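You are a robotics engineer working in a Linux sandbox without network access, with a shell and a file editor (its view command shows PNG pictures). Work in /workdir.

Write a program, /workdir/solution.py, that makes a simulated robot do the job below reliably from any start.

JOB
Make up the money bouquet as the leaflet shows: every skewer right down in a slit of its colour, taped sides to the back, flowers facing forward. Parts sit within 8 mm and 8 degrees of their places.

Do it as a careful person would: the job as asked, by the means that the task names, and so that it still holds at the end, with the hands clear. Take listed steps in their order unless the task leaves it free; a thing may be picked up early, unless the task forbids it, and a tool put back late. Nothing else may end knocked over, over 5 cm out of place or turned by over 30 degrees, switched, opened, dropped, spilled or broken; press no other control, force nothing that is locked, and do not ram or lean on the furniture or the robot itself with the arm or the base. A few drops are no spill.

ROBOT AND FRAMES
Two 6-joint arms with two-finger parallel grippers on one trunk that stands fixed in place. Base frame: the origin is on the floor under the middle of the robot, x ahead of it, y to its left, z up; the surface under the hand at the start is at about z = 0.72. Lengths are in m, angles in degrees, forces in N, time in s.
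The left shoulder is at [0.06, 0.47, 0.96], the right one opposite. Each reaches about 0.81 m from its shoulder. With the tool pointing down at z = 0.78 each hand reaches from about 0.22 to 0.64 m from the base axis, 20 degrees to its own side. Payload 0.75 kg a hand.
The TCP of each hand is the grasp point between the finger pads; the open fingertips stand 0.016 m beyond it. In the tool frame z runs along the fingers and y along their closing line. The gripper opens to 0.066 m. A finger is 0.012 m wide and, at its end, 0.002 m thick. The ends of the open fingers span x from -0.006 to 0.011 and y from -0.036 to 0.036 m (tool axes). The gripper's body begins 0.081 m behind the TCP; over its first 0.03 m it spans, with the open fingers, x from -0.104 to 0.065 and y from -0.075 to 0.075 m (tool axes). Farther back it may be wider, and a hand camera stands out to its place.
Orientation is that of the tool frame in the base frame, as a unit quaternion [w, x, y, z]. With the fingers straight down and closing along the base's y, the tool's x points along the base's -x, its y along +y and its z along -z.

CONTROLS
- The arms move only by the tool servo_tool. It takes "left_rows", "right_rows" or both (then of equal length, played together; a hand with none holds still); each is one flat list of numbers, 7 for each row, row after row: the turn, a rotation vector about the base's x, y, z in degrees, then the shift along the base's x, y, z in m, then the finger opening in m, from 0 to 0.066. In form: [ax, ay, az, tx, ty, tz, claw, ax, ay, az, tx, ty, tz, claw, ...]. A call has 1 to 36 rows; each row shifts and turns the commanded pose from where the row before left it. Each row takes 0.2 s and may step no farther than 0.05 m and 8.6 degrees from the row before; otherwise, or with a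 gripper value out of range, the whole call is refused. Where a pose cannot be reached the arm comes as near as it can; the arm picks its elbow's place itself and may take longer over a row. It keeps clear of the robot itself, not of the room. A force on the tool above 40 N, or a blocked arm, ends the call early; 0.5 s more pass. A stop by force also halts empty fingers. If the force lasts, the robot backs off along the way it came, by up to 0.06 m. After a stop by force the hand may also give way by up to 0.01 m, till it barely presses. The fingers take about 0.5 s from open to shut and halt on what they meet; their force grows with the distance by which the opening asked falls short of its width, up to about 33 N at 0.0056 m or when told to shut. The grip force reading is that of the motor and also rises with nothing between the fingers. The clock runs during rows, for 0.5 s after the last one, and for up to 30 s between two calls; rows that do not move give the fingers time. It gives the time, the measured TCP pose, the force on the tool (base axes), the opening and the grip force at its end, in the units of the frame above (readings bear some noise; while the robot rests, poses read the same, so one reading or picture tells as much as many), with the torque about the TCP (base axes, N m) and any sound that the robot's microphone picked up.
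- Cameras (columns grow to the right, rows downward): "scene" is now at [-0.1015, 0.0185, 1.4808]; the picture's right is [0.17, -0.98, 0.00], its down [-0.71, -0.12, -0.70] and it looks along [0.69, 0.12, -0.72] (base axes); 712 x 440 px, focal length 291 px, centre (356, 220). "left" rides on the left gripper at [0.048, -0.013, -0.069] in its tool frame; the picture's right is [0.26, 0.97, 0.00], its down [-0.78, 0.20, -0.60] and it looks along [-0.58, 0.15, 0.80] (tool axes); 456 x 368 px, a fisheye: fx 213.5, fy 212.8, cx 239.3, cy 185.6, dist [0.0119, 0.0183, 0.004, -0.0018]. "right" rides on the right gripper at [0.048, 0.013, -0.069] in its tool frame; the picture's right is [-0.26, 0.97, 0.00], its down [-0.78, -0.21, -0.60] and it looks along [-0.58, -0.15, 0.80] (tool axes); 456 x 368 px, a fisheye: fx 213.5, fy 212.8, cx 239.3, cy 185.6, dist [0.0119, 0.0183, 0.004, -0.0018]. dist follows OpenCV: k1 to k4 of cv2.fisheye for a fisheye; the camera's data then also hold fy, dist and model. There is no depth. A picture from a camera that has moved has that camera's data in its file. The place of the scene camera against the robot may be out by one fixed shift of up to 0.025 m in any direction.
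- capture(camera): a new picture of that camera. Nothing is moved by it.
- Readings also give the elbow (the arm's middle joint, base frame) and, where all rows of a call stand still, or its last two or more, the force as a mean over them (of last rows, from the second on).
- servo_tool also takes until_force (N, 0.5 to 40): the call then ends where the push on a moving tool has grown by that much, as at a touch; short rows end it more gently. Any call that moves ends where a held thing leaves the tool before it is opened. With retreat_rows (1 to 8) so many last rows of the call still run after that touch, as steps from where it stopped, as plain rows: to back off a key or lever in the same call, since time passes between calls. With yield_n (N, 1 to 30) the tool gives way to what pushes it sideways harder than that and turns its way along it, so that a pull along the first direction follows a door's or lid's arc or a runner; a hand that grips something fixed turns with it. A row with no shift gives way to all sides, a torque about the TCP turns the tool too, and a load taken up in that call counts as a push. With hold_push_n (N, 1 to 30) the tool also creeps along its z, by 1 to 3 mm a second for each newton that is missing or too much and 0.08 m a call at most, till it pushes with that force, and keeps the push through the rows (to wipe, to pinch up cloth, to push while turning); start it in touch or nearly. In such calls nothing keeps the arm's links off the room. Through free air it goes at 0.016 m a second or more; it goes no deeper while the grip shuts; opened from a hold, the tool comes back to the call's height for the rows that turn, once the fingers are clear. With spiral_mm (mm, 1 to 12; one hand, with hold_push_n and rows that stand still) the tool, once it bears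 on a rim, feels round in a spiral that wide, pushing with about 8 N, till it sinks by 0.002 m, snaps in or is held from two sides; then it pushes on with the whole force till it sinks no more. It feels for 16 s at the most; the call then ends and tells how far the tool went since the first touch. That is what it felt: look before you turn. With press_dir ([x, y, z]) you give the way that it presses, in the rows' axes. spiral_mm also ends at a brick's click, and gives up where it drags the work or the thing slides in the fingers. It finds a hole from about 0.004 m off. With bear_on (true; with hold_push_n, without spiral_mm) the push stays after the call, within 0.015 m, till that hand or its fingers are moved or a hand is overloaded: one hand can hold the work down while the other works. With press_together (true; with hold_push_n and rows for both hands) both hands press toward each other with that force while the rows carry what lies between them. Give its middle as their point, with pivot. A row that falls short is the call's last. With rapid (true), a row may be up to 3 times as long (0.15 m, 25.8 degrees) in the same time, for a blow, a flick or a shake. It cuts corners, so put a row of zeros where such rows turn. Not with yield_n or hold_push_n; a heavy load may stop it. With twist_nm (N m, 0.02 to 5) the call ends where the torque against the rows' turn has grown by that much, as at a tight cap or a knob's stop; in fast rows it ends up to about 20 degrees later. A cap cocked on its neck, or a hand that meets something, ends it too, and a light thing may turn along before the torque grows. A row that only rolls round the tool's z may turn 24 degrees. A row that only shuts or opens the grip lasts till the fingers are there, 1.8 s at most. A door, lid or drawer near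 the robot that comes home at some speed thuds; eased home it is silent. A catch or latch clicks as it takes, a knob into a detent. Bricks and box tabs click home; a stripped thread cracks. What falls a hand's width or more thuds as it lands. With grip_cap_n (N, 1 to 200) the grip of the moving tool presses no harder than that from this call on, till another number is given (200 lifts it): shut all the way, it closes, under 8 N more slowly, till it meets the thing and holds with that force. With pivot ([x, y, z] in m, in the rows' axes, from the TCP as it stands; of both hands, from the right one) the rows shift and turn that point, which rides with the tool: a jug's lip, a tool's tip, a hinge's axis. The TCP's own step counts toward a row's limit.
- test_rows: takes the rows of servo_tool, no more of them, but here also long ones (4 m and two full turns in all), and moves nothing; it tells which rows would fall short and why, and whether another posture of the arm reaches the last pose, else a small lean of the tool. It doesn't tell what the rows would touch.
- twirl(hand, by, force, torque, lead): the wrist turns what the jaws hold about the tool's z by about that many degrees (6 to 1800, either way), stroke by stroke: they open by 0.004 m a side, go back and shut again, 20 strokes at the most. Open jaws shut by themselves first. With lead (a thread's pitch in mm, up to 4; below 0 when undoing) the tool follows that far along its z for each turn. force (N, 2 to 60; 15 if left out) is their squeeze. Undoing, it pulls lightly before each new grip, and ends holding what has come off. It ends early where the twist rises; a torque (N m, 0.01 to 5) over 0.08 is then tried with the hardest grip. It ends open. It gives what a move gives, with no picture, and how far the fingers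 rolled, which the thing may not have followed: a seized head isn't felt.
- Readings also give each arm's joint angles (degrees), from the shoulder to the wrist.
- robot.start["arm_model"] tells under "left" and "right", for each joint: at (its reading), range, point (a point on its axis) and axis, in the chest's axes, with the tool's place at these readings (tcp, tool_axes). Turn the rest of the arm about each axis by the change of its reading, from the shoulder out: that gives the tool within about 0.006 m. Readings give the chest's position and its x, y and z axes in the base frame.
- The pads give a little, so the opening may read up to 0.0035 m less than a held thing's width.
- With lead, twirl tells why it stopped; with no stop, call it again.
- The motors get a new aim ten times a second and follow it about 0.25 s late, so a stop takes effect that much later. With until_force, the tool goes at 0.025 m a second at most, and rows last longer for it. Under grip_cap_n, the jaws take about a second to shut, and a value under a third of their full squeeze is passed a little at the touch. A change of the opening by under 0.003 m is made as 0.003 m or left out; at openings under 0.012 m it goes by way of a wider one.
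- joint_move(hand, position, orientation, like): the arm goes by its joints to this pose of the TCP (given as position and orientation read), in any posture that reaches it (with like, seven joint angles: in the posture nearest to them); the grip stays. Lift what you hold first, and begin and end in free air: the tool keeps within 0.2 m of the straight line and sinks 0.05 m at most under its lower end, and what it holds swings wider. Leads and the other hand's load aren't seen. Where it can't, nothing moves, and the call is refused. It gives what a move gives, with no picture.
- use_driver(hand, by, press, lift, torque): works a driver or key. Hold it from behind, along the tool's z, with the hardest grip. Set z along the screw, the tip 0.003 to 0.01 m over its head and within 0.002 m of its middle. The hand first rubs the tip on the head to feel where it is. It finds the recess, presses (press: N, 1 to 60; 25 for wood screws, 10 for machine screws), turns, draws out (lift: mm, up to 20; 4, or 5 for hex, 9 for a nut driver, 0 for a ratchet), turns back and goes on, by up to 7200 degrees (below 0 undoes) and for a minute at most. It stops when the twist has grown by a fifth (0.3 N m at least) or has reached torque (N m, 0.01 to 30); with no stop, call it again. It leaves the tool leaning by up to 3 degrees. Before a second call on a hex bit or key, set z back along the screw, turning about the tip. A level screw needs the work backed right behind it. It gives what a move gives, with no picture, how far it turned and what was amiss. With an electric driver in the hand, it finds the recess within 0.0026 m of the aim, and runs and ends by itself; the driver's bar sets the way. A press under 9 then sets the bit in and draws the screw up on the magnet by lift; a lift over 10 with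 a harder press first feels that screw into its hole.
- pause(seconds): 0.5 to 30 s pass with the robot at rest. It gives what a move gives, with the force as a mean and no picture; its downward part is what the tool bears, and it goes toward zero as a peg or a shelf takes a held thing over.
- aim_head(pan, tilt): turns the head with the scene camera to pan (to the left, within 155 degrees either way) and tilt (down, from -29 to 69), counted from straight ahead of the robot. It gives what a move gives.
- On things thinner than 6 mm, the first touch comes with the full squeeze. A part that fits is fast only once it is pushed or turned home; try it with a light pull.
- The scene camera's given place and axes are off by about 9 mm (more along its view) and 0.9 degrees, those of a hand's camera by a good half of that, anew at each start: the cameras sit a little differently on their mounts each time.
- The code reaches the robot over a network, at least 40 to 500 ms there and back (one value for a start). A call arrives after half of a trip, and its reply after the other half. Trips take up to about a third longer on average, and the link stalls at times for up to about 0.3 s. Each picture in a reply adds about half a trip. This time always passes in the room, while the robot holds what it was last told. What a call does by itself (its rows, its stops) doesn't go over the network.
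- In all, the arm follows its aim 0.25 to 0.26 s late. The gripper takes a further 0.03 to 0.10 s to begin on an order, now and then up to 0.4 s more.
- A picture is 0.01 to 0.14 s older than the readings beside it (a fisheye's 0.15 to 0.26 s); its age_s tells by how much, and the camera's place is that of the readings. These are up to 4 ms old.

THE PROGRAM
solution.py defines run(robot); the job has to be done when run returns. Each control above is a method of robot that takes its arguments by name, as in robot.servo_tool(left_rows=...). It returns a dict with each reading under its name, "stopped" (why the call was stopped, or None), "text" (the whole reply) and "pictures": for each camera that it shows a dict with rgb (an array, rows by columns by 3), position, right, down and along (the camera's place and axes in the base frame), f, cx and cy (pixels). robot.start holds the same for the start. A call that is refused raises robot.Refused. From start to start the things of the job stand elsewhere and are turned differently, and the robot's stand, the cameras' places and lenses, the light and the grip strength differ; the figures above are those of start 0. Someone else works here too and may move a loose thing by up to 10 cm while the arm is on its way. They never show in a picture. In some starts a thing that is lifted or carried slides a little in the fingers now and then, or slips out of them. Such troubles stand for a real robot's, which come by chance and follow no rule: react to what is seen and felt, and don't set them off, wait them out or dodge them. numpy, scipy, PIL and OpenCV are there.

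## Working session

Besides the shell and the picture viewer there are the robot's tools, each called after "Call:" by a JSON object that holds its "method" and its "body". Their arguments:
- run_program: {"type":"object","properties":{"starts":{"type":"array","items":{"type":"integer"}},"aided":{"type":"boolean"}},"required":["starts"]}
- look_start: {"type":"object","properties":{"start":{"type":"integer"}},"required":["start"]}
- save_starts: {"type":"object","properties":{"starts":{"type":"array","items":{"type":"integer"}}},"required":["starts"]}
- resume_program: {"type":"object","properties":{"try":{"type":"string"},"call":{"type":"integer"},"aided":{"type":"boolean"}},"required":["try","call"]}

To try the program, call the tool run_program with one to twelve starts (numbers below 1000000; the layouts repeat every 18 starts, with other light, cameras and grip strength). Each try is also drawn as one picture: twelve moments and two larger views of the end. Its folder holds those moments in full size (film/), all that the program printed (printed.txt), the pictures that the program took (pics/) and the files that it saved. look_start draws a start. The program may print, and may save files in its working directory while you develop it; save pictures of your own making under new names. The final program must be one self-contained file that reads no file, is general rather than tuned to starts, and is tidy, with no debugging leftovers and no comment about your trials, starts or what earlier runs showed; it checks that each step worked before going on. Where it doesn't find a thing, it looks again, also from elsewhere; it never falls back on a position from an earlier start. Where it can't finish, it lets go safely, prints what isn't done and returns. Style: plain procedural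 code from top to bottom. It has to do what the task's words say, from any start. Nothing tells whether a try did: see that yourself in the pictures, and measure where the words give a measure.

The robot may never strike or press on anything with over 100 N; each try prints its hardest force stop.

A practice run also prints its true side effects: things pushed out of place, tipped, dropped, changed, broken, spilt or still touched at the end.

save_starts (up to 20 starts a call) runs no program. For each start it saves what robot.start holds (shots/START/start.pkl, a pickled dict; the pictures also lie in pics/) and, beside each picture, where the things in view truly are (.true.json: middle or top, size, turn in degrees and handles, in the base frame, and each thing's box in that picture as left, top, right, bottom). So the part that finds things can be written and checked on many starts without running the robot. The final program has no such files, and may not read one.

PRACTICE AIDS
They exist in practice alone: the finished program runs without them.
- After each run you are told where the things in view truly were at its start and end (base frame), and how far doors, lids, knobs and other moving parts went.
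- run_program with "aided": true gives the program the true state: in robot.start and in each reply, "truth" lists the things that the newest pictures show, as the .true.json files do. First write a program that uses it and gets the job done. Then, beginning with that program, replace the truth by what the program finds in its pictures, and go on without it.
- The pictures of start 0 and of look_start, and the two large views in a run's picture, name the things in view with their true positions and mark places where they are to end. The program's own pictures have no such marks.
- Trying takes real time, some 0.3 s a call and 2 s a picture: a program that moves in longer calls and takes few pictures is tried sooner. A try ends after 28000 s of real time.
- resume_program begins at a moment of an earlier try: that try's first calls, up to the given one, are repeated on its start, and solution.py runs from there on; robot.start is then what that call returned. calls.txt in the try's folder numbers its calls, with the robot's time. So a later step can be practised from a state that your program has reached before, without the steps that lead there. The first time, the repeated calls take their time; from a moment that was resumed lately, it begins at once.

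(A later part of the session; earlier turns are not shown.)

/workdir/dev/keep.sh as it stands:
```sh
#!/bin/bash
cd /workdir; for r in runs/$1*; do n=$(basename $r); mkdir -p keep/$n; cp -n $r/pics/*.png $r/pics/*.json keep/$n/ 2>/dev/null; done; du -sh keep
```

Call:
{"method": "run_program", "body": {"starts": [108,109,110,111,112,113,114,115,116,117,118,119]}}

```text
start 108: the program ran to its end; ended at 2541 s after 1171 calls; force stops 0; side effects: none; picture: runs/041_start108/film.png
truly, at the start (base frame, m): banknote on a skewer middle [0.342, 0.255, 0.849], turned -90.0 degrees; banknote on a skewer middle [0.402, 0.3, 0.849], turned -90.0 degrees; banknote on a skewer middle [0.462, 0.255, 0.849], turned -90.0 degrees; banknote on a skewer middle [0.522, 0.3, 0.849], turned -90.0 degrees; banknote on a skewer middle [0.582, 0.255, 0.849], turned -90.0 degrees; yellow wafers on a skewer middle [0.577, -0.205, 0.82], turned -90.0 degrees; green crackers on a skewer middle [0.538, -0.28, 0.809], turned -90.0 degrees; purple sweet on a skewer middle [0.497, -0.205, 0.818], turned -90.0 degrees; blue greeting on a skewer middle [0.464, -0.28, 0.792], turned -90.0 degrees; black owl on a skewer middle [0.424, -0.205, 0.798], turned -90.0 degrees; red silk daisy middle [0.286, -0.156, 0.728], turned 157.0 degrees; orange silk daisy middle [0.34, -0.103, 0.728], turned -139.0 degrees; wrapped foot with marked slits middle [0.535, 0.02, 0.868], turned -90.0 degrees; pink thank-you topper middle [0.426, 0.456, 0.78], turned -90.0 degrees; purple sweet carton middle [0.32, 0.46, 0.755], turned -90.0 degrees
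truly, at the end (base frame, m): banknote on a skewer middle [0.542, 0.021, 0.885], turned -90.0 degrees; banknote on a skewer middle [0.534, 0.067, 0.881], turned -87.0 degrees; banknote on a skewer middle [0.534, -0.025, 0.881], turned -93.0 degrees; banknote on a skewer middle [0.525, 0.109, 0.872], turned -83.0 degrees; banknote on a skewer middle [0.525, -0.068, 0.872], turned -97.0 degrees; yellow wafers on a skewer middle [0.481, 0.02, 0.859], turned -90.0 degrees; green crackers on a skewer middle [0.482, 0.077, 0.843], turned -90.0 degrees; purple sweet on a skewer middle [0.481, -0.038, 0.852], turned -90.0 degrees; blue greeting on a skewer middle [0.453, 0.037, 0.828], turned -92.0 degrees; black owl on a skewer middle [0.452, -0.007, 0.833], turned -85.0 degrees; red silk daisy middle [0.453, 0.076, 0.816], turned -101.0 degrees; orange silk daisy middle [0.453, -0.035, 0.815], turned -78.0 degrees; pink thank-you topper middle [0.426, 0.456, 0.78], turned -90.0 degrees; purple sweet carton middle [0.32, 0.46, 0.755], turned -90.0 degrees; purple sweet carton middle [0.32, 0.53, 0.755], turned -90.0 degrees; purple sweet carton middle [0.32, 0.6, 0.755], turned -90.0 degrees
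the bouquet is made up

start 109: the program ran to its end; ended at 2959 s after 1281 calls; force stops 0; side effects: none; picture: runs/041_start109/film.png
truly, at the start (base frame, m): banknote on a skewer middle [0.392, 0.155, 0.849], turned -90.0 degrees; banknote on a skewer middle [0.452, 0.2, 0.849], turned -90.0 degrees; banknote on a skewer middle [0.512, 0.155, 0.849], turned -90.0 degrees; banknote on a skewer middle [0.572, 0.2, 0.849], turned -90.0 degrees; banknote on a skewer middle [0.632, 0.155, 0.849], turned -90.0 degrees; yellow wafers on a skewer middle [0.627, -0.305, 0.82], turned -90.0 degrees; green crackers on a skewer middle [0.588, -0.38, 0.809], turned -90.0 degrees; purple sweet on a skewer middle [0.547, -0.305, 0.818], turned -90.0 degrees; blue greeting on a skewer middle [0.514, -0.38, 0.792], turned -90.0 degrees; black owl on a skewer middle [0.474, -0.305, 0.798], turned -90.0 degrees; red silk daisy middle [0.425, -0.176, 0.728], turned -11.0 degrees; orange silk daisy middle [0.353, -0.079, 0.728], turned -118.0 degrees; yellow wafer carton middle [0.38, 0.725, 0.764], turned -90.0 degrees; green cracker carton middle [0.46, 0.725, 0.764], turned -90.0 degrees; purple sweet carton middle [0.37, 0.57, 0.755], turned -90.0 degrees; green cracker carton middle [0.46, 0.808, 0.764], turned -90.0 degrees
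truly, at the end (base frame, m): banknote on a skewer middle [0.592, -0.081, 0.885], turned -90.0 degrees; banknote on a skewer middle [0.584, -0.033, 0.881], turned -87.0 degrees; banknote on a skewer middle [0.584, -0.125, 0.881], turned -93.0 degrees; banknote on a skewer middle [0.575, 0.009, 0.872], turned -83.0 degrees; banknote on a skewer middle [0.575, -0.168, 0.872], turned -97.0 degrees; yellow wafers on a skewer middle [0.531, -0.081, 0.859], turned -90.0 degrees; green crackers on a skewer middle [0.531, -0.023, 0.843], turned -90.0 degrees; purple sweet on a skewer middle [0.531, -0.138, 0.852], turned -90.0 degrees; blue greeting on a skewer middle [0.503, -0.063, 0.828], turned -92.0 degrees; black owl on a skewer middle [0.502, -0.107, 0.833], turned -85.0 degrees; red silk daisy middle [0.503, -0.024, 0.816], turned -101.0 degrees; orange silk daisy middle [0.503, -0.135, 0.815], turned -78.0 degrees; purple sweet carton middle [0.37, 0.43, 0.755], turned -90.0 degrees; purple sweet carton middle [0.37, 0.5, 0.755], turned -90.0 degrees; pink thank-you topper middle [0.476, 0.356, 0.78], turned -90.0 degrees; purple sweet carton middle [0.37, 0.36, 0.755], turned -90.0 degrees
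the bouquet is made up

start 110: the program ran to its end; ended at 2336 s after 1103 calls; force stops 0; side effects: none; picture: runs/041_start110/film.png
truly, at the start (base frame, m): banknote on a skewer middle [0.292, 0.255, 0.849], turned -90.0 degrees; banknote on a skewer middle [0.352, 0.3, 0.849], turned -90.0 degrees; banknote on a skewer middle [0.412, 0.255, 0.849], turned -90.0 degrees; banknote on a skewer middle [0.472, 0.3, 0.849], turned -90.0 degrees; banknote on a skewer middle [0.532, 0.255, 0.849], turned -90.0 degrees; yellow wafers on a skewer middle [0.527, -0.205, 0.82], turned -90.0 degrees; green crackers on a skewer middle [0.488, -0.28, 0.809], turned -90.0 degrees; purple sweet on a skewer middle [0.447, -0.205, 0.818], turned -90.0 degrees; blue greeting on a skewer middle [0.414, -0.28, 0.792], turned -90.0 degrees; black owl on a skewer middle [0.374, -0.205, 0.798], turned -90.0 degrees; red silk daisy middle [0.256, -0.14, 0.728], turned 117.0 degrees; orange silk daisy middle [0.306, 0.007, 0.728], turned -112.0 degrees; wrapped foot with marked slits middle [0.485, 0.02, 0.868], turned -90.0 degrees; pink thank-you topper middle [0.376, 0.456, 0.78], turned -90.0 degrees; bouquet leaflet middle [0.736, 0.02, 1.069], turned -90.0 degrees; purple sweet carton middle [0.27, 0.46, 0.755], turned -90.0 degrees
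truly, at the end (base frame, m): banknote on a skewer middle [0.492, 0.019, 0.885], turned -90.0 degrees; banknote on a skewer middle [0.484, 0.067, 0.881], turned -87.0 degrees; banknote on a skewer middle [0.484, -0.025, 0.881], turned -93.0 degrees; banknote on a skewer middle [0.474, 0.109, 0.872], turned -83.0 degrees; banknote on a skewer middle [0.475, -0.068, 0.872], turned -97.0 degrees; yellow wafers on a skewer middle [0.431, 0.019, 0.859], turned -90.0 degrees; green crackers on a skewer middle [0.43, 0.077, 0.843], turned -90.0 degrees; purple sweet on a skewer middle [0.431, -0.038, 0.852], turned -90.0 degrees; blue greeting on a skewer middle [0.403, 0.037, 0.828], turned -92.0 degrees; black owl on a skewer middle [0.402, -0.007, 0.833], turned -85.0 degrees; red silk daisy middle [0.403, 0.075, 0.816], turned -101.0 degrees; orange silk daisy middle [0.403, -0.035, 0.815], turned -78.0 degrees; pink thank-you topper middle [0.376, 0.456, 0.78], turned -90.0 degrees; purple sweet carton middle [0.27, 0.46, 0.755], turned -90.0 degrees; purple sweet carton middle [0.27, 0.53, 0.755], turned -90.0 degrees; purple sweet carton middle [0.27, 0.6, 0.755], turned -90.0 degrees
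the bouquet is made up

start 111: the program ran to its end; ended at 3511 s after 1676 calls; force stops 0; side effects: none; picture: runs/041_start111/film.png
truly, at the start (base frame, m): banknote on a skewer middle [0.342, 0.105, 0.849], turned -90.0 degrees; banknote on a skewer middle [0.402, 0.15, 0.849], turned -90.0 degrees; banknote on a skewer middle [0.462, 0.105, 0.849], turned -90.0 degrees; banknote on a skewer middle [0.522, 0.15, 0.849], turned -90.0 degrees; banknote on a skewer middle [0.582, 0.105, 0.849], turned -90.0 degrees; yellow wafers on a skewer middle [0.578, -0.355, 0.82], turned -90.0 degrees; green crackers on a skewer middle [0.538, -0.43, 0.809], turned -90.0 degrees; purple sweet on a skewer middle [0.498, -0.355, 0.818], turned -90.0 degrees; blue greeting on a skewer middle [0.464, -0.43, 0.792], turned -90.0 degrees; black owl on a skewer middle [0.424, -0.355, 0.798], turned -90.0 degrees; red silk daisy middle [0.346, -0.274, 0.728], turned 32.0 degrees; orange silk daisy middle [0.337, -0.086, 0.728], turned -164.0 degrees; wrapped foot with marked slits middle [0.536, -0.13, 0.868], turned -90.0 degrees; pink thank-you topper middle [0.426, 0.306, 0.78], turned -90.0 degrees; purple sweet carton middle [0.32, 0.31, 0.755], turned -90.0 degrees; purple sweet carton middle [0.32, 0.38, 0.755], turned -90.0 degrees
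truly, at the end (base frame, m): banknote on a skewer middle [0.542, -0.128, 0.885], turned -90.0 degrees; banknote on a skewer middle [0.534, -0.083, 0.881], turned -87.0 degrees; banknote on a skewer middle [0.534, -0.175, 0.881], turned -93.0 degrees; banknote on a skewer middle [0.525, -0.041, 0.872], turned -83.0 degrees; banknote on a skewer middle [0.525, -0.218, 0.872], turned -97.0 degrees; yellow wafers on a skewer middle [0.482, -0.13, 0.859], turned -90.0 degrees; green crackers on a skewer middle [0.48, -0.073, 0.843], turned -90.0 degrees; purple sweet on a skewer middle [0.481, -0.188, 0.852], turned -90.0 degrees; blue greeting on a skewer middle [0.453, -0.113, 0.828], turned -92.0 degrees; black owl on a skewer middle [0.452, -0.156, 0.833], turned -85.0 degrees; red silk daisy middle [0.453, -0.074, 0.816], turned -101.0 degrees; orange silk daisy middle [0.453, -0.185, 0.815], turned -78.0 degrees; purple sweet carton middle [0.32, 0.45, 0.755], turned -90.0 degrees; purple sweet carton middle [0.32, 0.52, 0.755], turned -90.0 degrees; purple sweet carton middle [0.32, 0.38, 0.755], turned -90.0 degrees; pink thank-you topper middle [0.426, 0.306, 0.78], turned -90.0 degrees
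red slit: it is no longer where it was
red slit: it is not where it was
red slit: it has moved in the fingers
red slit: the fingers closed on nothing
red slit: the fingers closed on nothing
red slit: the fingers closed on nothing
red slit: the fingers closed on nothing
red slit: the fingers closed on nothing
the bouquet is made up

start 112: the program ran to its end; ended at 2300 s after 1132 calls; force stops 0; side effects: none; picture: runs/041_start112/film.png
truly, at the start (base frame, m): banknote on a skewer middle [0.292, 0.205, 0.849], turned -90.0 degrees; banknote on a skewer middle [0.352, 0.25, 0.849], turned -90.0 degrees; banknote on a skewer middle [0.412, 0.205, 0.849], turned -90.0 degrees; banknote on a skewer middle [0.472, 0.25, 0.849], turned -90.0 degrees; banknote on a skewer middle [0.532, 0.205, 0.849], turned -90.0 degrees; yellow wafers on a skewer middle [0.527, -0.255, 0.82], turned -90.0 degrees; green crackers on a skewer middle [0.488, -0.33, 0.809], turned -90.0 degrees; purple sweet on a skewer middle [0.447, -0.255, 0.818], turned -90.0 degrees; blue greeting on a skewer middle [0.414, -0.33, 0.792], turned -90.0 degrees; black owl on a skewer middle [0.374, -0.255, 0.798], turned -90.0 degrees; red silk daisy middle [0.321, -0.336, 0.762], turned 121.0 degrees; orange silk daisy middle [0.305, -0.007, 0.728], turned -176.0 degrees; wrapped foot with marked slits middle [0.485, -0.03, 0.868], turned -90.0 degrees; pink thank-you topper middle [0.376, 0.406, 0.78], turned -90.0 degrees; bouquet leaflet middle [0.741, -0.028, 1.069], turned -90.0 degrees; purple sweet carton middle [0.27, 0.41, 0.755], turned -90.0 degrees
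truly, at the end (base frame, m): banknote on a skewer middle [0.492, -0.03, 0.885], turned -90.0 degrees; banknote on a skewer middle [0.484, 0.017, 0.881], turned -87.0 degrees; banknote on a skewer middle [0.484, -0.075, 0.881], turned -93.0 degrees; banknote on a skewer middle [0.475, 0.059, 0.872], turned -83.0 degrees; banknote on a skewer middle [0.475, -0.118, 0.872], turned -97.0 degrees; yellow wafers on a skewer middle [0.431, -0.031, 0.859], turned -90.0 degrees; green crackers on a skewer middle [0.432, 0.027, 0.843], turned -90.0 degrees; purple sweet on a skewer middle [0.432, -0.088, 0.852], turned -90.0 degrees; blue greeting on a skewer middle [0.403, -0.013, 0.828], turned -92.0 degrees; black owl on a skewer middle [0.402, -0.056, 0.833], turned -85.0 degrees; red silk daisy middle [0.403, 0.026, 0.816], turned -101.0 degrees; orange silk daisy middle [0.403, -0.085, 0.815], turned -78.0 degrees; pink thank-you topper middle [0.376, 0.406, 0.78], turned -90.0 degrees; purple sweet carton middle [0.27, 0.48, 0.755], turned -90.0 degrees; purple sweet carton middle [0.27, 0.41, 0.755], turned -90.0 degrees; purple sweet carton middle [0.27, 0.55, 0.755], turned -90.0 degrees
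the bouquet is made up

start 113: the program ran to its end; ended at 2183 s after 1118 calls; force stops 0; side effects: none; picture: runs/041_start113/film.png
truly, at the start (base frame, m): banknote on a skewer middle [0.342, 0.255, 0.849], turned -90.0 degrees; banknote on a skewer middle [0.402, 0.3, 0.849], turned -90.0 degrees; banknote on a skewer middle [0.462, 0.255, 0.849], turned -90.0 degrees; banknote on a skewer middle [0.522, 0.3, 0.849], turned -90.0 degrees; banknote on a skewer middle [0.582, 0.255, 0.849], turned -90.0 degrees; yellow wafers on a skewer middle [0.577, -0.205, 0.82], turned -90.0 degrees; green crackers on a skewer middle [0.538, -0.28, 0.809], turned -90.0 degrees; purple sweet on a skewer middle [0.497, -0.205, 0.818], turned -90.0 degrees; blue greeting on a skewer middle [0.464, -0.28, 0.792], turned -90.0 degrees; black owl on a skewer middle [0.424, -0.205, 0.798], turned -90.0 degrees; red silk daisy middle [0.262, -0.122, 0.728], turned 16.0 degrees; orange silk daisy middle [0.338, -0.092, 0.728], turned -144.0 degrees; wrapped foot with marked slits middle [0.535, 0.02, 0.868], turned -90.0 degrees; pink thank-you topper middle [0.426, 0.456, 0.78], turned -90.0 degrees; purple sweet carton middle [0.32, 0.46, 0.755], turned -90.0 degrees
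truly, at the end (base frame, m): banknote on a skewer middle [0.542, 0.019, 0.885], turned -90.0 degrees; banknote on a skewer middle [0.534, 0.066, 0.881], turned -87.0 degrees; banknote on a skewer middle [0.534, -0.025, 0.881], turned -93.0 degrees; banknote on a skewer middle [0.524, 0.109, 0.872], turned -83.0 degrees; banknote on a skewer middle [0.525, -0.068, 0.872], turned -97.0 degrees; yellow wafers on a skewer middle [0.481, 0.019, 0.859], turned -90.0 degrees; green crackers on a skewer middle [0.48, 0.077, 0.843], turned -90.0 degrees; purple sweet on a skewer middle [0.483, -0.038, 0.852], turned -90.0 degrees; blue greeting on a skewer middle [0.453, 0.037, 0.828], turned -92.0 degrees; black owl on a skewer middle [0.452, -0.007, 0.833], turned -85.0 degrees; red silk daisy middle [0.453, 0.075, 0.816], turned -101.0 degrees; orange silk daisy middle [0.453, -0.035, 0.815], turned -78.0 degrees; pink thank-you topper middle [0.426, 0.456, 0.78], turned -90.0 degrees; purple sweet carton middle [0.32, 0.46, 0.755], turned -90.0 degrees; purple sweet carton middle [0.32, 0.53, 0.755], turned -90.0 degrees; purple sweet carton middle [0.32, 0.6, 0.755], turned -90.0 degrees
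the bouquet is made up

start 114: the program ran to its end; ended at 2972 s after 1309 calls; force stops 0; side effects: none; picture: runs/041_start114/film.png
truly, at the start (base frame, m): banknote on a skewer middle [0.342, 0.155, 0.849], turned -90.0 degrees; banknote on a skewer middle [0.402, 0.2, 0.849], turned -90.0 degrees; banknote on a skewer middle [0.462, 0.155, 0.849], turned -90.0 degrees; banknote on a skewer middle [0.522, 0.2, 0.849], turned -90.0 degrees; banknote on a skewer middle [0.582, 0.155, 0.849], turned -90.0 degrees; yellow wafers on a skewer middle [0.577, -0.305, 0.82], turned -90.0 degrees; green crackers on a skewer middle [0.538, -0.38, 0.809], turned -90.0 degrees; purple sweet on a skewer middle [0.497, -0.305, 0.818], turned -90.0 degrees; blue greeting on a skewer middle [0.464, -0.38, 0.792], turned -90.0 degrees; black owl on a skewer middle [0.424, -0.305, 0.798], turned -90.0 degrees; red silk daisy middle [0.628, -0.363, 0.728], turned 1.0 degrees; orange silk daisy middle [0.336, -0.019, 0.728], turned 38.0 degrees; wrapped foot with marked slits middle [0.535, -0.08, 0.868], turned -90.0 degrees; bouquet leaflet middle [0.787, -0.088, 1.069], turned -91.0 degrees; pink thank-you topper middle [0.426, 0.356, 0.78], turned -90.0 degrees; purple sweet carton middle [0.32, 0.36, 0.755], turned -90.0 degrees
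truly, at the end (base frame, m): banknote on a skewer middle [0.542, -0.079, 0.885], turned -90.0 degrees; banknote on a skewer middle [0.534, -0.033, 0.881], turned -87.0 degrees; banknote on a skewer middle [0.534, -0.125, 0.881], turned -93.0 degrees; banknote on a skewer middle [0.525, 0.009, 0.872], turned -83.0 degrees; banknote on a skewer middle [0.525, -0.168, 0.872], turned -97.0 degrees; yellow wafers on a skewer middle [0.481, -0.081, 0.859], turned -90.0 degrees; green crackers on a skewer middle [0.481, -0.023, 0.843], turned -90.0 degrees; purple sweet on a skewer middle [0.481, -0.138, 0.852], turned -90.0 degrees; blue greeting on a skewer middle [0.453, -0.063, 0.828], turned -92.0 degrees; black owl on a skewer middle [0.452, -0.106, 0.833], turned -85.0 degrees; red silk daisy middle [0.453, -0.024, 0.816], turned -101.0 degrees; orange silk daisy middle [0.453, -0.135, 0.815], turned -78.0 degrees; pink thank-you topper middle [0.426, 0.356, 0.78], turned -90.0 degrees; purple sweet carton middle [0.32, 0.43, 0.755], turned -90.0 degrees; purple sweet carton middle [0.32, 0.5, 0.755], turned -90.0 degrees; purple sweet carton middle [0.32, 0.36, 0.755], turned -90.0 degrees
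red slit: it has moved in the fingers
the bouquet is made up

start 115: the program ran to its end; ended at 2713 s after 1383 calls; force stops 0; side effects: none; picture: runs/041_start115/film.png
truly, at the start (base frame, m): banknote on a skewer middle [0.392, 0.205, 0.849], turned -90.0 degrees; banknote on a skewer middle [0.452, 0.25, 0.849], turned -90.0 degrees; banknote on a skewer middle [0.512, 0.205, 0.849], turned -90.0 degrees; banknote on a skewer middle [0.572, 0.25, 0.849], turned -90.0 degrees; banknote on a skewer middle [0.632, 0.205, 0.849], turned -90.0 degrees; yellow wafers on a skewer middle [0.628, -0.255, 0.82], turned -90.0 degrees; green crackers on a skewer middle [0.588, -0.33, 0.809], turned -90.0 degrees; purple sweet on a skewer middle [0.548, -0.255, 0.818], turned -90.0 degrees; blue greeting on a skewer middle [0.514, -0.33, 0.792], turned -90.0 degrees; black owl on a skewer middle [0.474, -0.255, 0.798], turned -90.0 degrees; red silk daisy middle [0.443, 0.011, 0.728], turned -178.0 degrees; orange silk daisy middle [0.695, -0.213, 0.728], turned -29.0 degrees; wrapped foot with marked slits middle [0.585, -0.03, 0.868], turned -90.0 degrees; pink thank-you topper middle [0.476, 0.406, 0.78], turned -90.0 degrees; purple sweet carton middle [0.37, 0.41, 0.755], turned -90.0 degrees
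truly, at the end (base frame, m): banknote on a skewer middle [0.592, -0.032, 0.885], turned -90.0 degrees; banknote on a skewer middle [0.584, 0.016, 0.881], turned -87.0 degrees; banknote on a skewer middle [0.584, -0.076, 0.881], turned -93.0 degrees; banknote on a skewer middle [0.574, 0.058, 0.872], turned -83.0 degrees; banknote on a skewer middle [0.575, -0.119, 0.872], turned -97.0 degrees; yellow wafers on a skewer middle [0.531, -0.031, 0.859], turned -90.0 degrees; green crackers on a skewer middle [0.531, 0.026, 0.843], turned -90.0 degrees; purple sweet on a skewer middle [0.531, -0.089, 0.852], turned -90.0 degrees; blue greeting on a skewer middle [0.503, -0.014, 0.828], turned -92.0 degrees; black owl on a skewer middle [0.502, -0.057, 0.833], turned -85.0 degrees; red silk daisy middle [0.503, 0.025, 0.816], turned -101.0 degrees; orange silk daisy middle [0.726, -0.208, 0.728], turned -18.0 degrees; purple sweet carton middle [0.37, 0.48, 0.755], turned -90.0 degrees; pink thank-you topper middle [0.476, 0.406, 0.78], turned -90.0 degrees; purple sweet carton middle [0.37, 0.41, 0.755], turned -90.0 degrees; purple sweet carton middle [0.37, 0.55, 0.755], turned -90.0 degrees
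orange slit: the fingers closed on nothing
orange slit: the fingers closed on nothing
orange slit: the fingers closed on nothing
orange slit: it is not where it was
orange slit: there is no way to pick it up
orange slit: there is no way to pick it up
orange slit: there is no way to pick it up
orange slit: there is no way to pick it up
orange slit: there is no way to pick it up
orange slit: there is no way to pick it up
orange slit: there is no way to pick it up
orange slit: there is no way to pick it up
orange slit: there is no way to pick it up
orange slit: there is no way to pick it up
orange slit: there is no way to pick it up
orange slit: there is no way to pick it up
not done: the slits in orange

start 116: the program ran to its end; ended at 2572 s after 1216 calls; force stops 0; side effects: none; picture: runs/041_start116/film.png
truly, at the start (base frame, m): banknote on a skewer middle [0.292, 0.305, 0.849], turned -90.0 degrees; banknote on a skewer middle [0.352, 0.35, 0.849], turned -90.0 degrees; banknote on a skewer middle [0.412, 0.305, 0.849], turned -90.0 degrees; banknote on a skewer middle [0.472, 0.35, 0.849], turned -90.0 degrees; banknote on a skewer middle [0.532, 0.305, 0.849], turned -90.0 degrees; yellow wafers on a skewer middle [0.527, -0.155, 0.82], turned -90.0 degrees; green crackers on a skewer middle [0.488, -0.23, 0.809], turned -90.0 degrees; purple sweet on a skewer middle [0.447, -0.155, 0.818], turned -90.0 degrees; blue greeting on a skewer middle [0.414, -0.23, 0.792], turned -90.0 degrees; black owl on a skewer middle [0.374, -0.155, 0.798], turned -90.0 degrees; red silk daisy middle [0.298, -0.048, 0.725], turned -130.0 degrees; orange silk daisy middle [0.305, -0.054, 0.728], turned 109.0 degrees; wrapped foot with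 marked slits middle [0.485, 0.07, 0.868], turned -90.0 degrees; bouquet leaflet middle [0.736, 0.07, 1.069], turned -90.0 degrees
truly, at the end (base frame, m): banknote on a skewer middle [0.492, 0.072, 0.885], turned -90.0 degrees; banknote on a skewer middle [0.484, 0.116, 0.881], turned -86.0 degrees; banknote on a skewer middle [0.484, 0.024, 0.881], turned -93.0 degrees; banknote on a skewer middle [0.474, 0.159, 0.872], turned -83.0 degrees; banknote on a skewer middle [0.475, -0.018, 0.872], turned -97.0 degrees; yellow wafers on a skewer middle [0.431, 0.069, 0.859], turned -90.0 degrees; green crackers on a skewer middle [0.431, 0.127, 0.843], turned -89.0 degrees; purple sweet on a skewer middle [0.432, 0.012, 0.852], turned -90.0 degrees; blue greeting on a skewer middle [0.403, 0.086, 0.828], turned -92.0 degrees; black owl on a skewer middle [0.401, 0.043, 0.833], turned -85.0 degrees; red silk daisy middle [0.402, 0.125, 0.816], turned -101.0 degrees; orange silk daisy middle [0.438, -0.068, 0.728], turned 62.0 degrees; pink thank-you topper middle [0.376, 0.506, 0.78], turned -90.0 degrees; purple sweet carton middle [0.27, 0.51, 0.755], turned -90.0 degrees; purple sweet carton middle [0.27, 0.58, 0.755], turned -90.0 degrees; purple sweet carton middle [0.27, 0.65, 0.755], turned -90.0 degrees
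orange slit: it is not where it was
orange slit: there is no way to pick it up
orange slit: there is no way to pick it up
orange slit: there is no way to pick it up
orange slit: there is no way to pick it up
orange slit: there is no way to pick it up
orange slit: there is no way to pick it up
orange slit: there is no way to pick it up
orange slit: there is no way to pick it up
orange slit: there is no way to pick it up
orange slit: there is no way to pick it up
orange slit: there is no way to pick it up
orange slit: there is no way to pick it up
orange slit: there is no way to pick it up
orange slit: there is no way to pick it up
orange slit: there is no way to pick it up
not done: the slits in orange

start 117: the program ran to its end; ended at 4431 s after 1910 calls; force stops 0; side effects: none; picture: runs/041_start117/film.png
truly, at the start (base frame, m): banknote on a skewer middle [0.292, 0.305, 0.849], turned -90.0 degrees; banknote on a skewer middle [0.352, 0.35, 0.849], turned -90.0 degrees; banknote on a skewer middle [0.412, 0.305, 0.849], turned -90.0 degrees; banknote on a skewer middle [0.472, 0.35, 0.849], turned -90.0 degrees; banknote on a skewer middle [0.532, 0.305, 0.849], turned -90.0 degrees; yellow wafers on a skewer middle [0.527, -0.155, 0.82], turned -90.0 degrees; green crackers on a skewer middle [0.488, -0.23, 0.809], turned -90.0 degrees; purple sweet on a skewer middle [0.448, -0.155, 0.818], turned -90.0 degrees; blue greeting on a skewer middle [0.414, -0.23, 0.792], turned -90.0 degrees; black owl on a skewer middle [0.374, -0.155, 0.798], turned -90.0 degrees; red silk daisy middle [0.387, -0.243, 0.762], turned 176.0 degrees; orange silk daisy middle [0.292, 0.122, 0.728], turned 168.0 degrees; wrapped foot with marked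 slits middle [0.485, 0.07, 0.868], turned -90.0 degrees; pink thank-you topper middle [0.375, 0.506, 0.78], turned -90.0 degrees; purple sweet carton middle [0.27, 0.51, 0.755], turned -90.0 degrees; bouquet leaflet middle [0.736, 0.07, 1.069], turned -90.0 degrees
truly, at the end (base frame, m): banknote on a skewer middle [0.492, 0.069, 0.885], turned -90.0 degrees; banknote on a skewer middle [0.484, 0.117, 0.881], turned -86.0 degrees; banknote on a skewer middle [0.484, 0.025, 0.881], turned -93.0 degrees; banknote on a skewer middle [0.474, 0.159, 0.872], turned -83.0 degrees; banknote on a skewer middle [0.475, -0.018, 0.872], turned -97.0 degrees; yellow wafers on a skewer middle [0.431, 0.069, 0.859], turned -90.0 degrees; green crackers on a skewer middle [0.431, 0.127, 0.843], turned -89.0 degrees; purple sweet on a skewer middle [0.431, 0.012, 0.852], turned -90.0 degrees; blue greeting on a skewer middle [0.403, 0.087, 0.828], turned -92.0 degrees; black owl on a skewer middle [0.402, 0.044, 0.833], turned -85.0 degrees; red silk daisy middle [0.403, 0.126, 0.816], turned -101.0 degrees; orange silk daisy middle [0.403, 0.015, 0.815], turned -78.0 degrees; pink thank-you topper middle [0.375, 0.506, 0.78], turned -90.0 degrees; purple sweet carton middle [0.27, 0.51, 0.755], turned -90.0 degrees; purple sweet carton middle [0.27, 0.58, 0.755], turned -90.0 degrees; purple sweet carton middle [0.27, 0.65, 0.755], turned -90.0 degrees
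pink slit: the slit is out of reach
pink slit: the slit is out of reach
pink slit: the slit is out of reach
pink slit: the slit is out of reach
pink slit: the slit is out of reach
pink slit: the slit is out of reach
pink slit: the slit is out of reach
pink slit: the slit is out of reach
pink slit: the fingers closed on nothing
blue slit: the slit is out of reach
the bouquet is made up

start 118: the program ran to its end; ended at 2345 s after 1212 calls; force stops 0; side effects: none; picture: runs/041_start118/film.png
truly, at the start (base frame, m): banknote on a skewer middle [0.342, 0.155, 0.849], turned -90.0 degrees; banknote on a skewer middle [0.402, 0.2, 0.849], turned -90.0 degrees; banknote on a skewer middle [0.462, 0.155, 0.849], turned -90.0 degrees; banknote on a skewer middle [0.522, 0.2, 0.849], turned -90.0 degrees; banknote on a skewer middle [0.582, 0.155, 0.849], turned -90.0 degrees; yellow wafers on a skewer middle [0.577, -0.305, 0.82], turned -90.0 degrees; green crackers on a skewer middle [0.538, -0.38, 0.809], turned -90.0 degrees; purple sweet on a skewer middle [0.497, -0.305, 0.818], turned -90.0 degrees; blue greeting on a skewer middle [0.464, -0.38, 0.792], turned -90.0 degrees; black owl on a skewer middle [0.424, -0.305, 0.798], turned -90.0 degrees; red silk daisy middle [0.29, -0.244, 0.728], turned -30.0 degrees; orange silk daisy middle [0.378, 0.027, 0.728], turned -179.0 degrees; wrapped foot with marked slits middle [0.535, -0.08, 0.868], turned -90.0 degrees; pink thank-you topper middle [0.426, 0.356, 0.78], turned -90.0 degrees; purple sweet carton middle [0.32, 0.36, 0.755], turned -90.0 degrees; bouquet leaflet middle [0.786, -0.08, 1.069], turned -90.0 degrees
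truly, at the end (base frame, m): banknote on a skewer middle [0.542, -0.08, 0.885], turned -90.0 degrees; banknote on a skewer middle [0.534, -0.033, 0.881], turned -87.0 degrees; banknote on a skewer middle [0.534, -0.125, 0.881], turned -93.0 degrees; banknote on a skewer middle [0.525, 0.009, 0.872], turned -83.0 degrees; banknote on a skewer middle [0.525, -0.168, 0.872], turned -97.0 degrees; yellow wafers on a skewer middle [0.481, -0.081, 0.859], turned -90.0 degrees; green crackers on a skewer middle [0.481, -0.023, 0.843], turned -90.0 degrees; purple sweet on a skewer middle [0.481, -0.138, 0.852], turned -90.0 degrees; blue greeting on a skewer middle [0.453, -0.063, 0.828], turned -92.0 degrees; black owl on a skewer middle [0.452, -0.106, 0.833], turned -85.0 degrees; red silk daisy middle [0.453, -0.024, 0.816], turned -101.0 degrees; orange silk daisy middle [0.453, -0.135, 0.815], turned -78.0 degrees; pink thank-you topper middle [0.426, 0.356, 0.78], turned -90.0 degrees; purple sweet carton middle [0.32, 0.43, 0.755], turned -90.0 degrees; purple sweet carton middle [0.32, 0.5, 0.755], turned -90.0 degrees; purple sweet carton middle [0.32, 0.36, 0.755], turned -90.0 degrees
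the bouquet is made up

start 119: the program ran to its end; ended at 3342 s after 1557 calls; force stops 0; side effects: none; picture: runs/041_start119/film.png
truly, at the start (base frame, m): banknote on a skewer middle [0.392, 0.155, 0.849], turned -90.0 degrees; banknote on a skewer middle [0.452, 0.2, 0.849], turned -90.0 degrees; banknote on a skewer middle [0.512, 0.155, 0.849], turned -90.0 degrees; banknote on a skewer middle [0.572, 0.2, 0.849], turned -90.0 degrees; banknote on a skewer middle [0.632, 0.155, 0.849], turned -90.0 degrees; yellow wafers on a skewer middle [0.627, -0.305, 0.82], turned -90.0 degrees; green crackers on a skewer middle [0.588, -0.38, 0.809], turned -90.0 degrees; purple sweet on a skewer middle [0.547, -0.305, 0.818], turned -90.0 degrees; blue greeting on a skewer middle [0.514, -0.38, 0.792], turned -90.0 degrees; black owl on a skewer middle [0.474, -0.305, 0.798], turned -90.0 degrees; red silk daisy middle [0.358, -0.244, 0.728], turned -169.0 degrees; orange silk daisy middle [0.39, -0.082, 0.728], turned 145.0 degrees; yellow wafer carton middle [0.38, 0.725, 0.764], turned -90.0 degrees; wrapped foot with marked slits middle [0.585, -0.08, 0.868], turned -90.0 degrees; green cracker carton middle [0.46, 0.725, 0.764], turned -90.0 degrees; purple sweet carton middle [0.37, 0.57, 0.755], turned -90.0 degrees
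truly, at the end (base frame, m): banknote on a skewer middle [0.592, -0.08, 0.885], turned -91.0 degrees; banknote on a skewer middle [0.584, -0.035, 0.881], turned -87.0 degrees; banknote on a skewer middle [0.583, -0.127, 0.881], turned -94.0 degrees; banknote on a skewer middle [0.575, 0.008, 0.872], turned -84.0 degrees; banknote on a skewer middle [0.573, -0.169, 0.872], turned -98.0 degrees; yellow wafers on a skewer middle [0.531, -0.081, 0.859], turned -91.0 degrees; green crackers on a skewer middle [0.531, -0.023, 0.843], turned -90.0 degrees; purple sweet on a skewer middle [0.53, -0.138, 0.852], turned -91.0 degrees; blue greeting on a skewer middle [0.503, -0.063, 0.828], turned -93.0 degrees; black owl on a skewer middle [0.501, -0.107, 0.833], turned -86.0 degrees; red silk daisy middle [0.503, -0.025, 0.816], turned -102.0 degrees; orange silk daisy middle [0.502, -0.135, 0.815], turned -79.0 degrees; purple sweet carton middle [0.37, 0.43, 0.755], turned -90.0 degrees; purple sweet carton middle [0.37, 0.5, 0.755], turned -90.0 degrees; purple sweet carton middle [0.37, 0.36, 0.755], turned -90.0 degrees; purple sweet carton middle [0.37, 0.57, 0.755], turned -90.0 degrees
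red slit: it is no longer in the hand
the bouquet is made up
```

```bash
cd /workdir && bash dev/keep.sh 041 && ls runs/041_start115 runs/041_start115/film && ls runs/041_start115/pics/*.png | wc -l; ls runs/041_start116/pics/*.png | wc -l; cat src/e_route.py
```

```text
2.4G	keep
runs/041_start115:
calls.txt
film
film.png
pics
printed.txt
solution.py

runs/041_start115/film:
00_0s.png
01_56s.png
02_128s.png
03_217s.png
04_361s.png
05_580s.png
06_943s.png
07_1166s.png
08_1448s.png
09_1793s.png
10_2208s.png
11_2713s.png
206
192


# ---------------------------------------------------------------- choosing grasps

POKE_GAP = 0.003


def stick_grasps(kind):
    """Ways to pinch a skewer's edges. Each has the tool's pose in the part's frame and the opening to come with."""
    found, own_body = [], obstacles(part_boxes(kind, np.eye(4))[1:])
    for count, height in enumerate(np.arange(KINDS[kind][2] - 0.012, 0.015, -0.0025)):
        for heading, pitch, roll in product((0, 180), range(-60, 61, 5), (0, 180)):
            front = heading == roll == 0 and 15 <= pitch <= 50 and height > 0.04 and (count < 10 or count % 2)
            G = frame(aimed(heading, pitch, roll), (0, 0, height)) @ frame(p=(0, 0, -0.008))
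            if (front or pitch % 20 == count % 4 == 0) and hand_clearance('left', [G], own_body, 0.006) > 0.002:
                found.append({'G': G, 'claw': 0.022, 'style': 'front' if front else 'edge', 'height': height})
    return found


def face_grasps(kind):
    """Ways to pinch a body's faces."""
    _, length, body, width, thickness = KINDS[kind]
    found, rim = [], 0.033 if kind in PACKETS else 0.02
    for height in np.linspace(length - rim, body + rim, int((length - body - 2 * rim + 0.04) / 0.045) + 1):
        for angle, roll in product(range(-30, 211, 15), (0, 180)):
            R = aimed(90, angle, roll)
            if abs(R[2, 2]) < 0.75 or height > length - 0.04:
                spot = STICK_HALF[0] - thickness / 2, -R[1, 2] * max(width / 2 - rim, 0), height
                found.append({'G': frame(R, spot) @ frame(p=(0, 0, -0.005)), 'claw': thickness + 0.022, 'style': 'face',
                              'height': height})
    return found


def tip_grasps(kind, heading):
    """Ways to pinch a lying skewer with the very fingertips. Some come askew: the pads then turn it square."""
    found = []
    for height, pitch, roll in product(np.arange(0.015, KINDS[kind][2] - 0.016, 0.008), range(-50, 51, 10), (0, 180)):
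        R, at = aimed(heading, pitch, roll), frame(p=(0, 0, height))
        corner = max([(x, 0, 0.016) for x in (-0.003, 0.01)], key=lambda end: (R @ end)[0] * np.sign(R[0, 2]))
        G = frame(R, np.array([STICK_HALF[0] * np.sign(R[0, 2]), 0, height]) - R @ corner)
        for slew, tilt in ((0, 0), (15, 0), (-15, 0), (32, 0), (-32, 0), (0, 18), (0, -18)):
            found.append({'G': G, 'claw': 0.022, 'style': 'tips', 'height': height,
                          'skew': at @ frame(spin(0, slew) @ spin(2, tilt)) @ inverse(at),
                          'cost': 2 - abs(R[0, 2]) + abs(slew) / 50 + abs(tilt) / 18})
    return found


def pokes(kind):
    """Ways to lay the nearly shut fingers across the top of a thick body, POKE_GAP above it."""
    found, length, body = [], KINDS[kind][1], obstacles(part_boxes(kind, np.eye(4)))
    for heading, pitch, roll in product(range(-40, 41, 20), (20, 35, 50), (0, 180)):
        G = frame(aimed(heading, pitch, roll), (0.002, 0, length + 0.03)) @ frame(p=(-0.0035, 0, -0.016))
        for _ in range(4):
            G = shifted(G, UP * (POKE_GAP - hand_clearance('left', [G], body, 0.004)))
        found.append({'G': G, 'claw': 0.004, 'style': 'poke', 'height': length, 'cost': abs(heading) / 100 + abs(pitch - 35) / 100})
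    return found


def squared_up(part, grasp):
    """A part's pose once a grasp has closed on it."""
    return pose_of(part) @ grasp.get('skew', np.eye(4))


def approach(grasp, T):
    """The direction in which the tool comes to pose T."""
    return {'tips': -UP, 'poke': -T[:3, :3] @ grasp['G'][2, :3]}.get(grasp['style'], T[:3, 2])


def backed(T, by):
    return T @ frame(p=(0, 0, -by))


def raised(T, by):
    return T @ frame(p=(0, 0, by))


def strain(hand, q):
    """How awkward a posture is: near the end of a joint's range, stretched, or with a nearly straight wrist."""
    motor = q - W['offset'][hand]
    slack = np.r_[motor - JOINT_LOW, JOINT_HIGH - motor, abs(motor[4]) - LEAST_BEND]
    return np.maximum(0.2 - slack, 0).sum() * 3 + max(0.8 - q[2], 0)


def manage(hand, poses, scene, claw, least):
    """The arm's best way through some tool poses: a cost and the first posture, or None."""
    ways = []
    for bend in (1, -1):
        path = []
        for T in poses:
            path.append(posture(hand, T, bend))
            if path[-1] is None:
                break
        if path[-1] is not None and abs(np.diff(path, axis=0)).max(initial=0) < 1:
            room = clearance(hand, path, scene, claw).min()
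            if room > least:
                swing = 0.4 * effort(hand, path[0]) + 0.15 * (bend * joints(hand)[4] < 0) if held(hand) else 0
                ways.append((max(strain(hand, q) for q in path) + 0.002 / (room - least + 0.002) + swing, path[0]))
    return min(ways, key=first, default=None)


def first(entry):
    return entry[0]


def slit_frame(slit):
    _, x, y, back, left = SLITS[slit]
    return W['plate'] @ frame(spin(1, back) @ spin(0, -left), (x / 1000, y / 1000, 0))


def before_slit(slit):
    """Where a part waits before it goes to its slit."""
    return shifted(raised(slit_frame(slit), 0.03), W['plate'][:3, 0] * -0.02)


def loose(kind, grasp):
    """The opening at which the fingers just let go."""
    return KINDS[kind][4] + 0.009 if grasp['style'] == 'face' else 0.014


# A skewer that is held near its point finds its slit far more surely than one held by the body.
STYLE_COST = {'front': 0, 'edge': 0.6, 'tips': 3, 'face': 3}


def way_in(part, slit, hand, grasp, scene):
    """Cost, waiting posture and the depth to which this grasp can put the part into the slit; or None."""
    S, G, claw = slit_frame(slit), grasp['G'], loose(part['kind'], grasp)
    room = 0.001 if grasp.get('real') else 0.004
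    for depth in (0.035, 0.031, 0.027, 0.023, 0.02, 0.017)[:6 if grasp.get('real') else 5]:
        low = raised(S, -depth) @ G
        if hand_clearance(hand, [low, backed(low, 0.012), backed(low, 0.025)], scene, claw) > room:
            way = manage(hand, [before_slit(slit) @ G, S @ G, low, backed(low, 0.05)], scene, claw - 0.008, room - 0.003)
            return way and (way[0] + 35 * (0.035 - depth) + 5 * grasp['height'] + STYLE_COST[grasp['style']], way[1], depth)
    return None


def first_move(part):
    """The move once a part is taken: down its own slit, out of the rack along the skewer, else straight up."""
    if part['slit'] is not None:
        return part['pose'][:3, 2] * (part['sunk'] - SLIT_DEPTH - 0.002)
    return part['pose'][:3, 2] * (part['sunk'] + 0.018) if part['sunk'] else UP * 0.03


def way_to(part, hand, grasp, scene):
    """Cost and first posture of coming up to a standing or lying part by a grasp; or None."""
    from_above = grasp['style'] == 'tips'
    pose = shifted(squared_up(part, grasp), UP * 0.007 * from_above)
    T = pose @ grasp['G']
    poses = [shifted(T, -by * approach(grasp, T)) for by in (0.03 if from_above else 0.055, 0.022, 0)]
    if hand_clearance(hand, poses[1:], scene, grasp['claw']) < 0.001:
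        return None
    way = manage(hand, poses + [shifted(T, first_move(part))], scene, grasp['claw'], 0.001)
    if way and from_above:
        body = part_balls(part['kind'], pose)
        body = body[body[:, 3] > 0.003]
        return way[0] + 100 * max((body[:, 3] - distance(body[:, :3], scene)).max(), 0), way[1]
    return way


def ways_to(part):
    """Cost, hand and grasp of the ways to take a part, best first. Those like ones that have failed cost more."""
    kind, scene, ways = part['kind'], surroundings(without=part), []
    more = [] if part['sunk'] else tip_grasps(kind, 180 * (part['pose'][2, 0] > 0))
    more += pokes(kind) if part['slit'] is not None and KINDS[kind][4] > 0.01 else []
    for hand, grasp in product(HANDS, W['grasps'][kind] + more):
        way = way_to(part, hand, grasp, scene)
        if way:
            failed = sum(norm(gap(grasp['G'], tried['G']) * np.repeat([0.04, 1], 3)) < 0.02 for tried in part['tried'])
            ways.append((way[0] + 0.5 * failed + grasp.get('cost', 0), hand, grasp))
    return sorted(ways, key=first)


def hands_apart(giver, gives, takes):
    """The least gap between the hands while one grasp gives way to another."""
    a, b = hand_balls(giver, gives['claw']), hand_balls(OTHER[giver], takes['claw'])
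    return min((cdist(apply(backed(gives['G'], out), a[:, :3]), apply(backed(takes['G'], come), b[:, :3])) - a[:, 3:] - b[:, 3]).min()
               for out, come in ((0, 0), (0, 0.03), (0, 0.06), (0.03, 0), (0.06, 0)))


def meeting(part, giver, gives, takes, tries=250):
    """A place over the table to pass a part on: a cost, the part's pose, the giver's and the taker's posture."""
    taker, scene, best = OTHER[giver], surroundings(without=part), None
    balls, middle = part_balls(part['kind'], np.eye(4)), frame(p=(0, 0, -KINDS[part['kind']][1] / 2))
    for attempt in range(tries):
        if best and attempt % 2:
            H = best[1] @ nudge(RANDOM.normal(size=6) * np.repeat([0.15, 0.015], 3))
        else:
            hand, G = (giver, gives['G']) if attempt % 4 else (taker, takes['G'])
            R = aimed(-SIDE[hand] * RANDOM.uniform(0, 90), RANDOM.uniform(-10, 80), RANDOM.uniform(-180, 180)) @ G[:3, :3].T
            H = frame(R, RANDOM.uniform((0.27, -0.15, 0.87), (0.5, 0.15, 1.08))) @ middle
        give, take = H @ gives['G'], H @ takes['G']
        a = manage(giver, [give, backed(give, 0.06)], scene, gives['claw'], 0.02)
        b = a and manage(taker, [backed(take, 0.06), take], scene, takes['claw'], 0.02)
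        if not b or (distance(apply(H, balls[:, :3]), scene) - balls[:, 3]).min() < 0.025:
            continue
        centre = apply(inverse(W['plate']) @ H, -middle[:3, 3])
        cost = a[0] + b[0] + 3 * max(centre[2] - 0.1, 0) + 5 * max(-0.13 - centre[0], 0) + 0.2 * (1 - H[2, 2])
        if centre[0] > -0.175 and (best is None or cost < best[0]):
            arms = [arm_balls(hand, q, 0.04) for hand, q in ((giver, a[1]), (taker, posture(taker, take, np.sign(b[1][4]))))]
            gaps = cdist(arms[0][0][0], arms[1][0][0]) - arms[0][1][:, None] - arms[1][1]
            if min(gaps[:10].min(), gaps[:, :10].min()) > 0.03:
                best = cost, H, a[1], b[1]
    return best


# A route is a cost and a chain of grasps: the hands take turns, and the last grasp puts the part into its slit.
PASS_COST = 0.8


def straight_in(part, slit, hand, grasp, scene):
    """The route, if any, on which a hand keeps its grasp."""
    way = way_in(part, slit, hand, grasp, scene)
    return [(way[0], [grasp])] if way else []


def passed_on(hand, grasp, routes, count, limit=np.inf):
    """The first few routes on which a grasp gives way to one of these routes of the other hand."""
    found = []
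    for cost, chain in routes:
        if len(found) == count or cost + PASS_COST > limit:
            break
        apart = hands_apart(hand, grasp, chain[0])
        if apart > (0.004 if grasp.get('real') else 0.007):
            found.append((cost + PASS_COST + 0.003 / (apart - 0.002), [grasp] + chain))
    return found


def routes_into(part, slit):
    """Each hand's routes into a slit, best first."""
    if W.get('routes', [None])[0] != slit:
        scene, grasps = surroundings(without=part), W['grasps'][part['kind']]
        stages = [{hand: sorted(sum((straight_in(part, slit, hand, grasp, scene) for grasp in grasps), []), key=first)[:20]
                   for hand in HANDS}]
        for _ in range(2):
            stages.append({hand: sorted(sum((passed_on(hand, grasp, stages[-1][OTHER[hand]], 1) for grasp in grasps[::3]), []),
                                        key=first) for hand in HANDS})
        W['routes'] = slit, {hand: sorted(sum((stage[hand] for stage in stages), []), key=first) for hand in HANDS}
    return W['routes'][1]


def onward(part, slit, hand, grasp, count, limit=np.inf):
    """The routes from a grasp into a slit, best first."""
    return sorted(straight_in(part, slit, hand, grasp, surroundings(without=part))
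                  + passed_on(hand, grasp, routes_into(part, slit)[OTHER[hand]], count, limit), key=first)


def workable(part, hand, chain):
    """Whether there is a place for each passing on in a chain of grasps."""
    for gives, takes in zip(chain, chain[1:]):
        if not meeting(part, hand, gives, takes, 100):
            return False
        hand = OTHER[hand]
    return True


def best_pick(part, slit):
    """The cost, hand and chain of grasps with which to pick a part up for a slit; or None."""
    ways, options = ways_to(part), []
    for cost, hand, grasp in sorted(sum(([way for way in ways if way[1] == hand][:60] for hand in HANDS), []), key=first):
        limit = min(options, key=first, default=[np.inf])[0] + 1 - cost
        options += [(cost + more, hand, chain) for more, chain in onward(part, slit, hand, grasp, 4, limit)[:3]]
    return next((option for option in sorted(options, key=first)[:25] if workable(part, *option[1:])), None)
```

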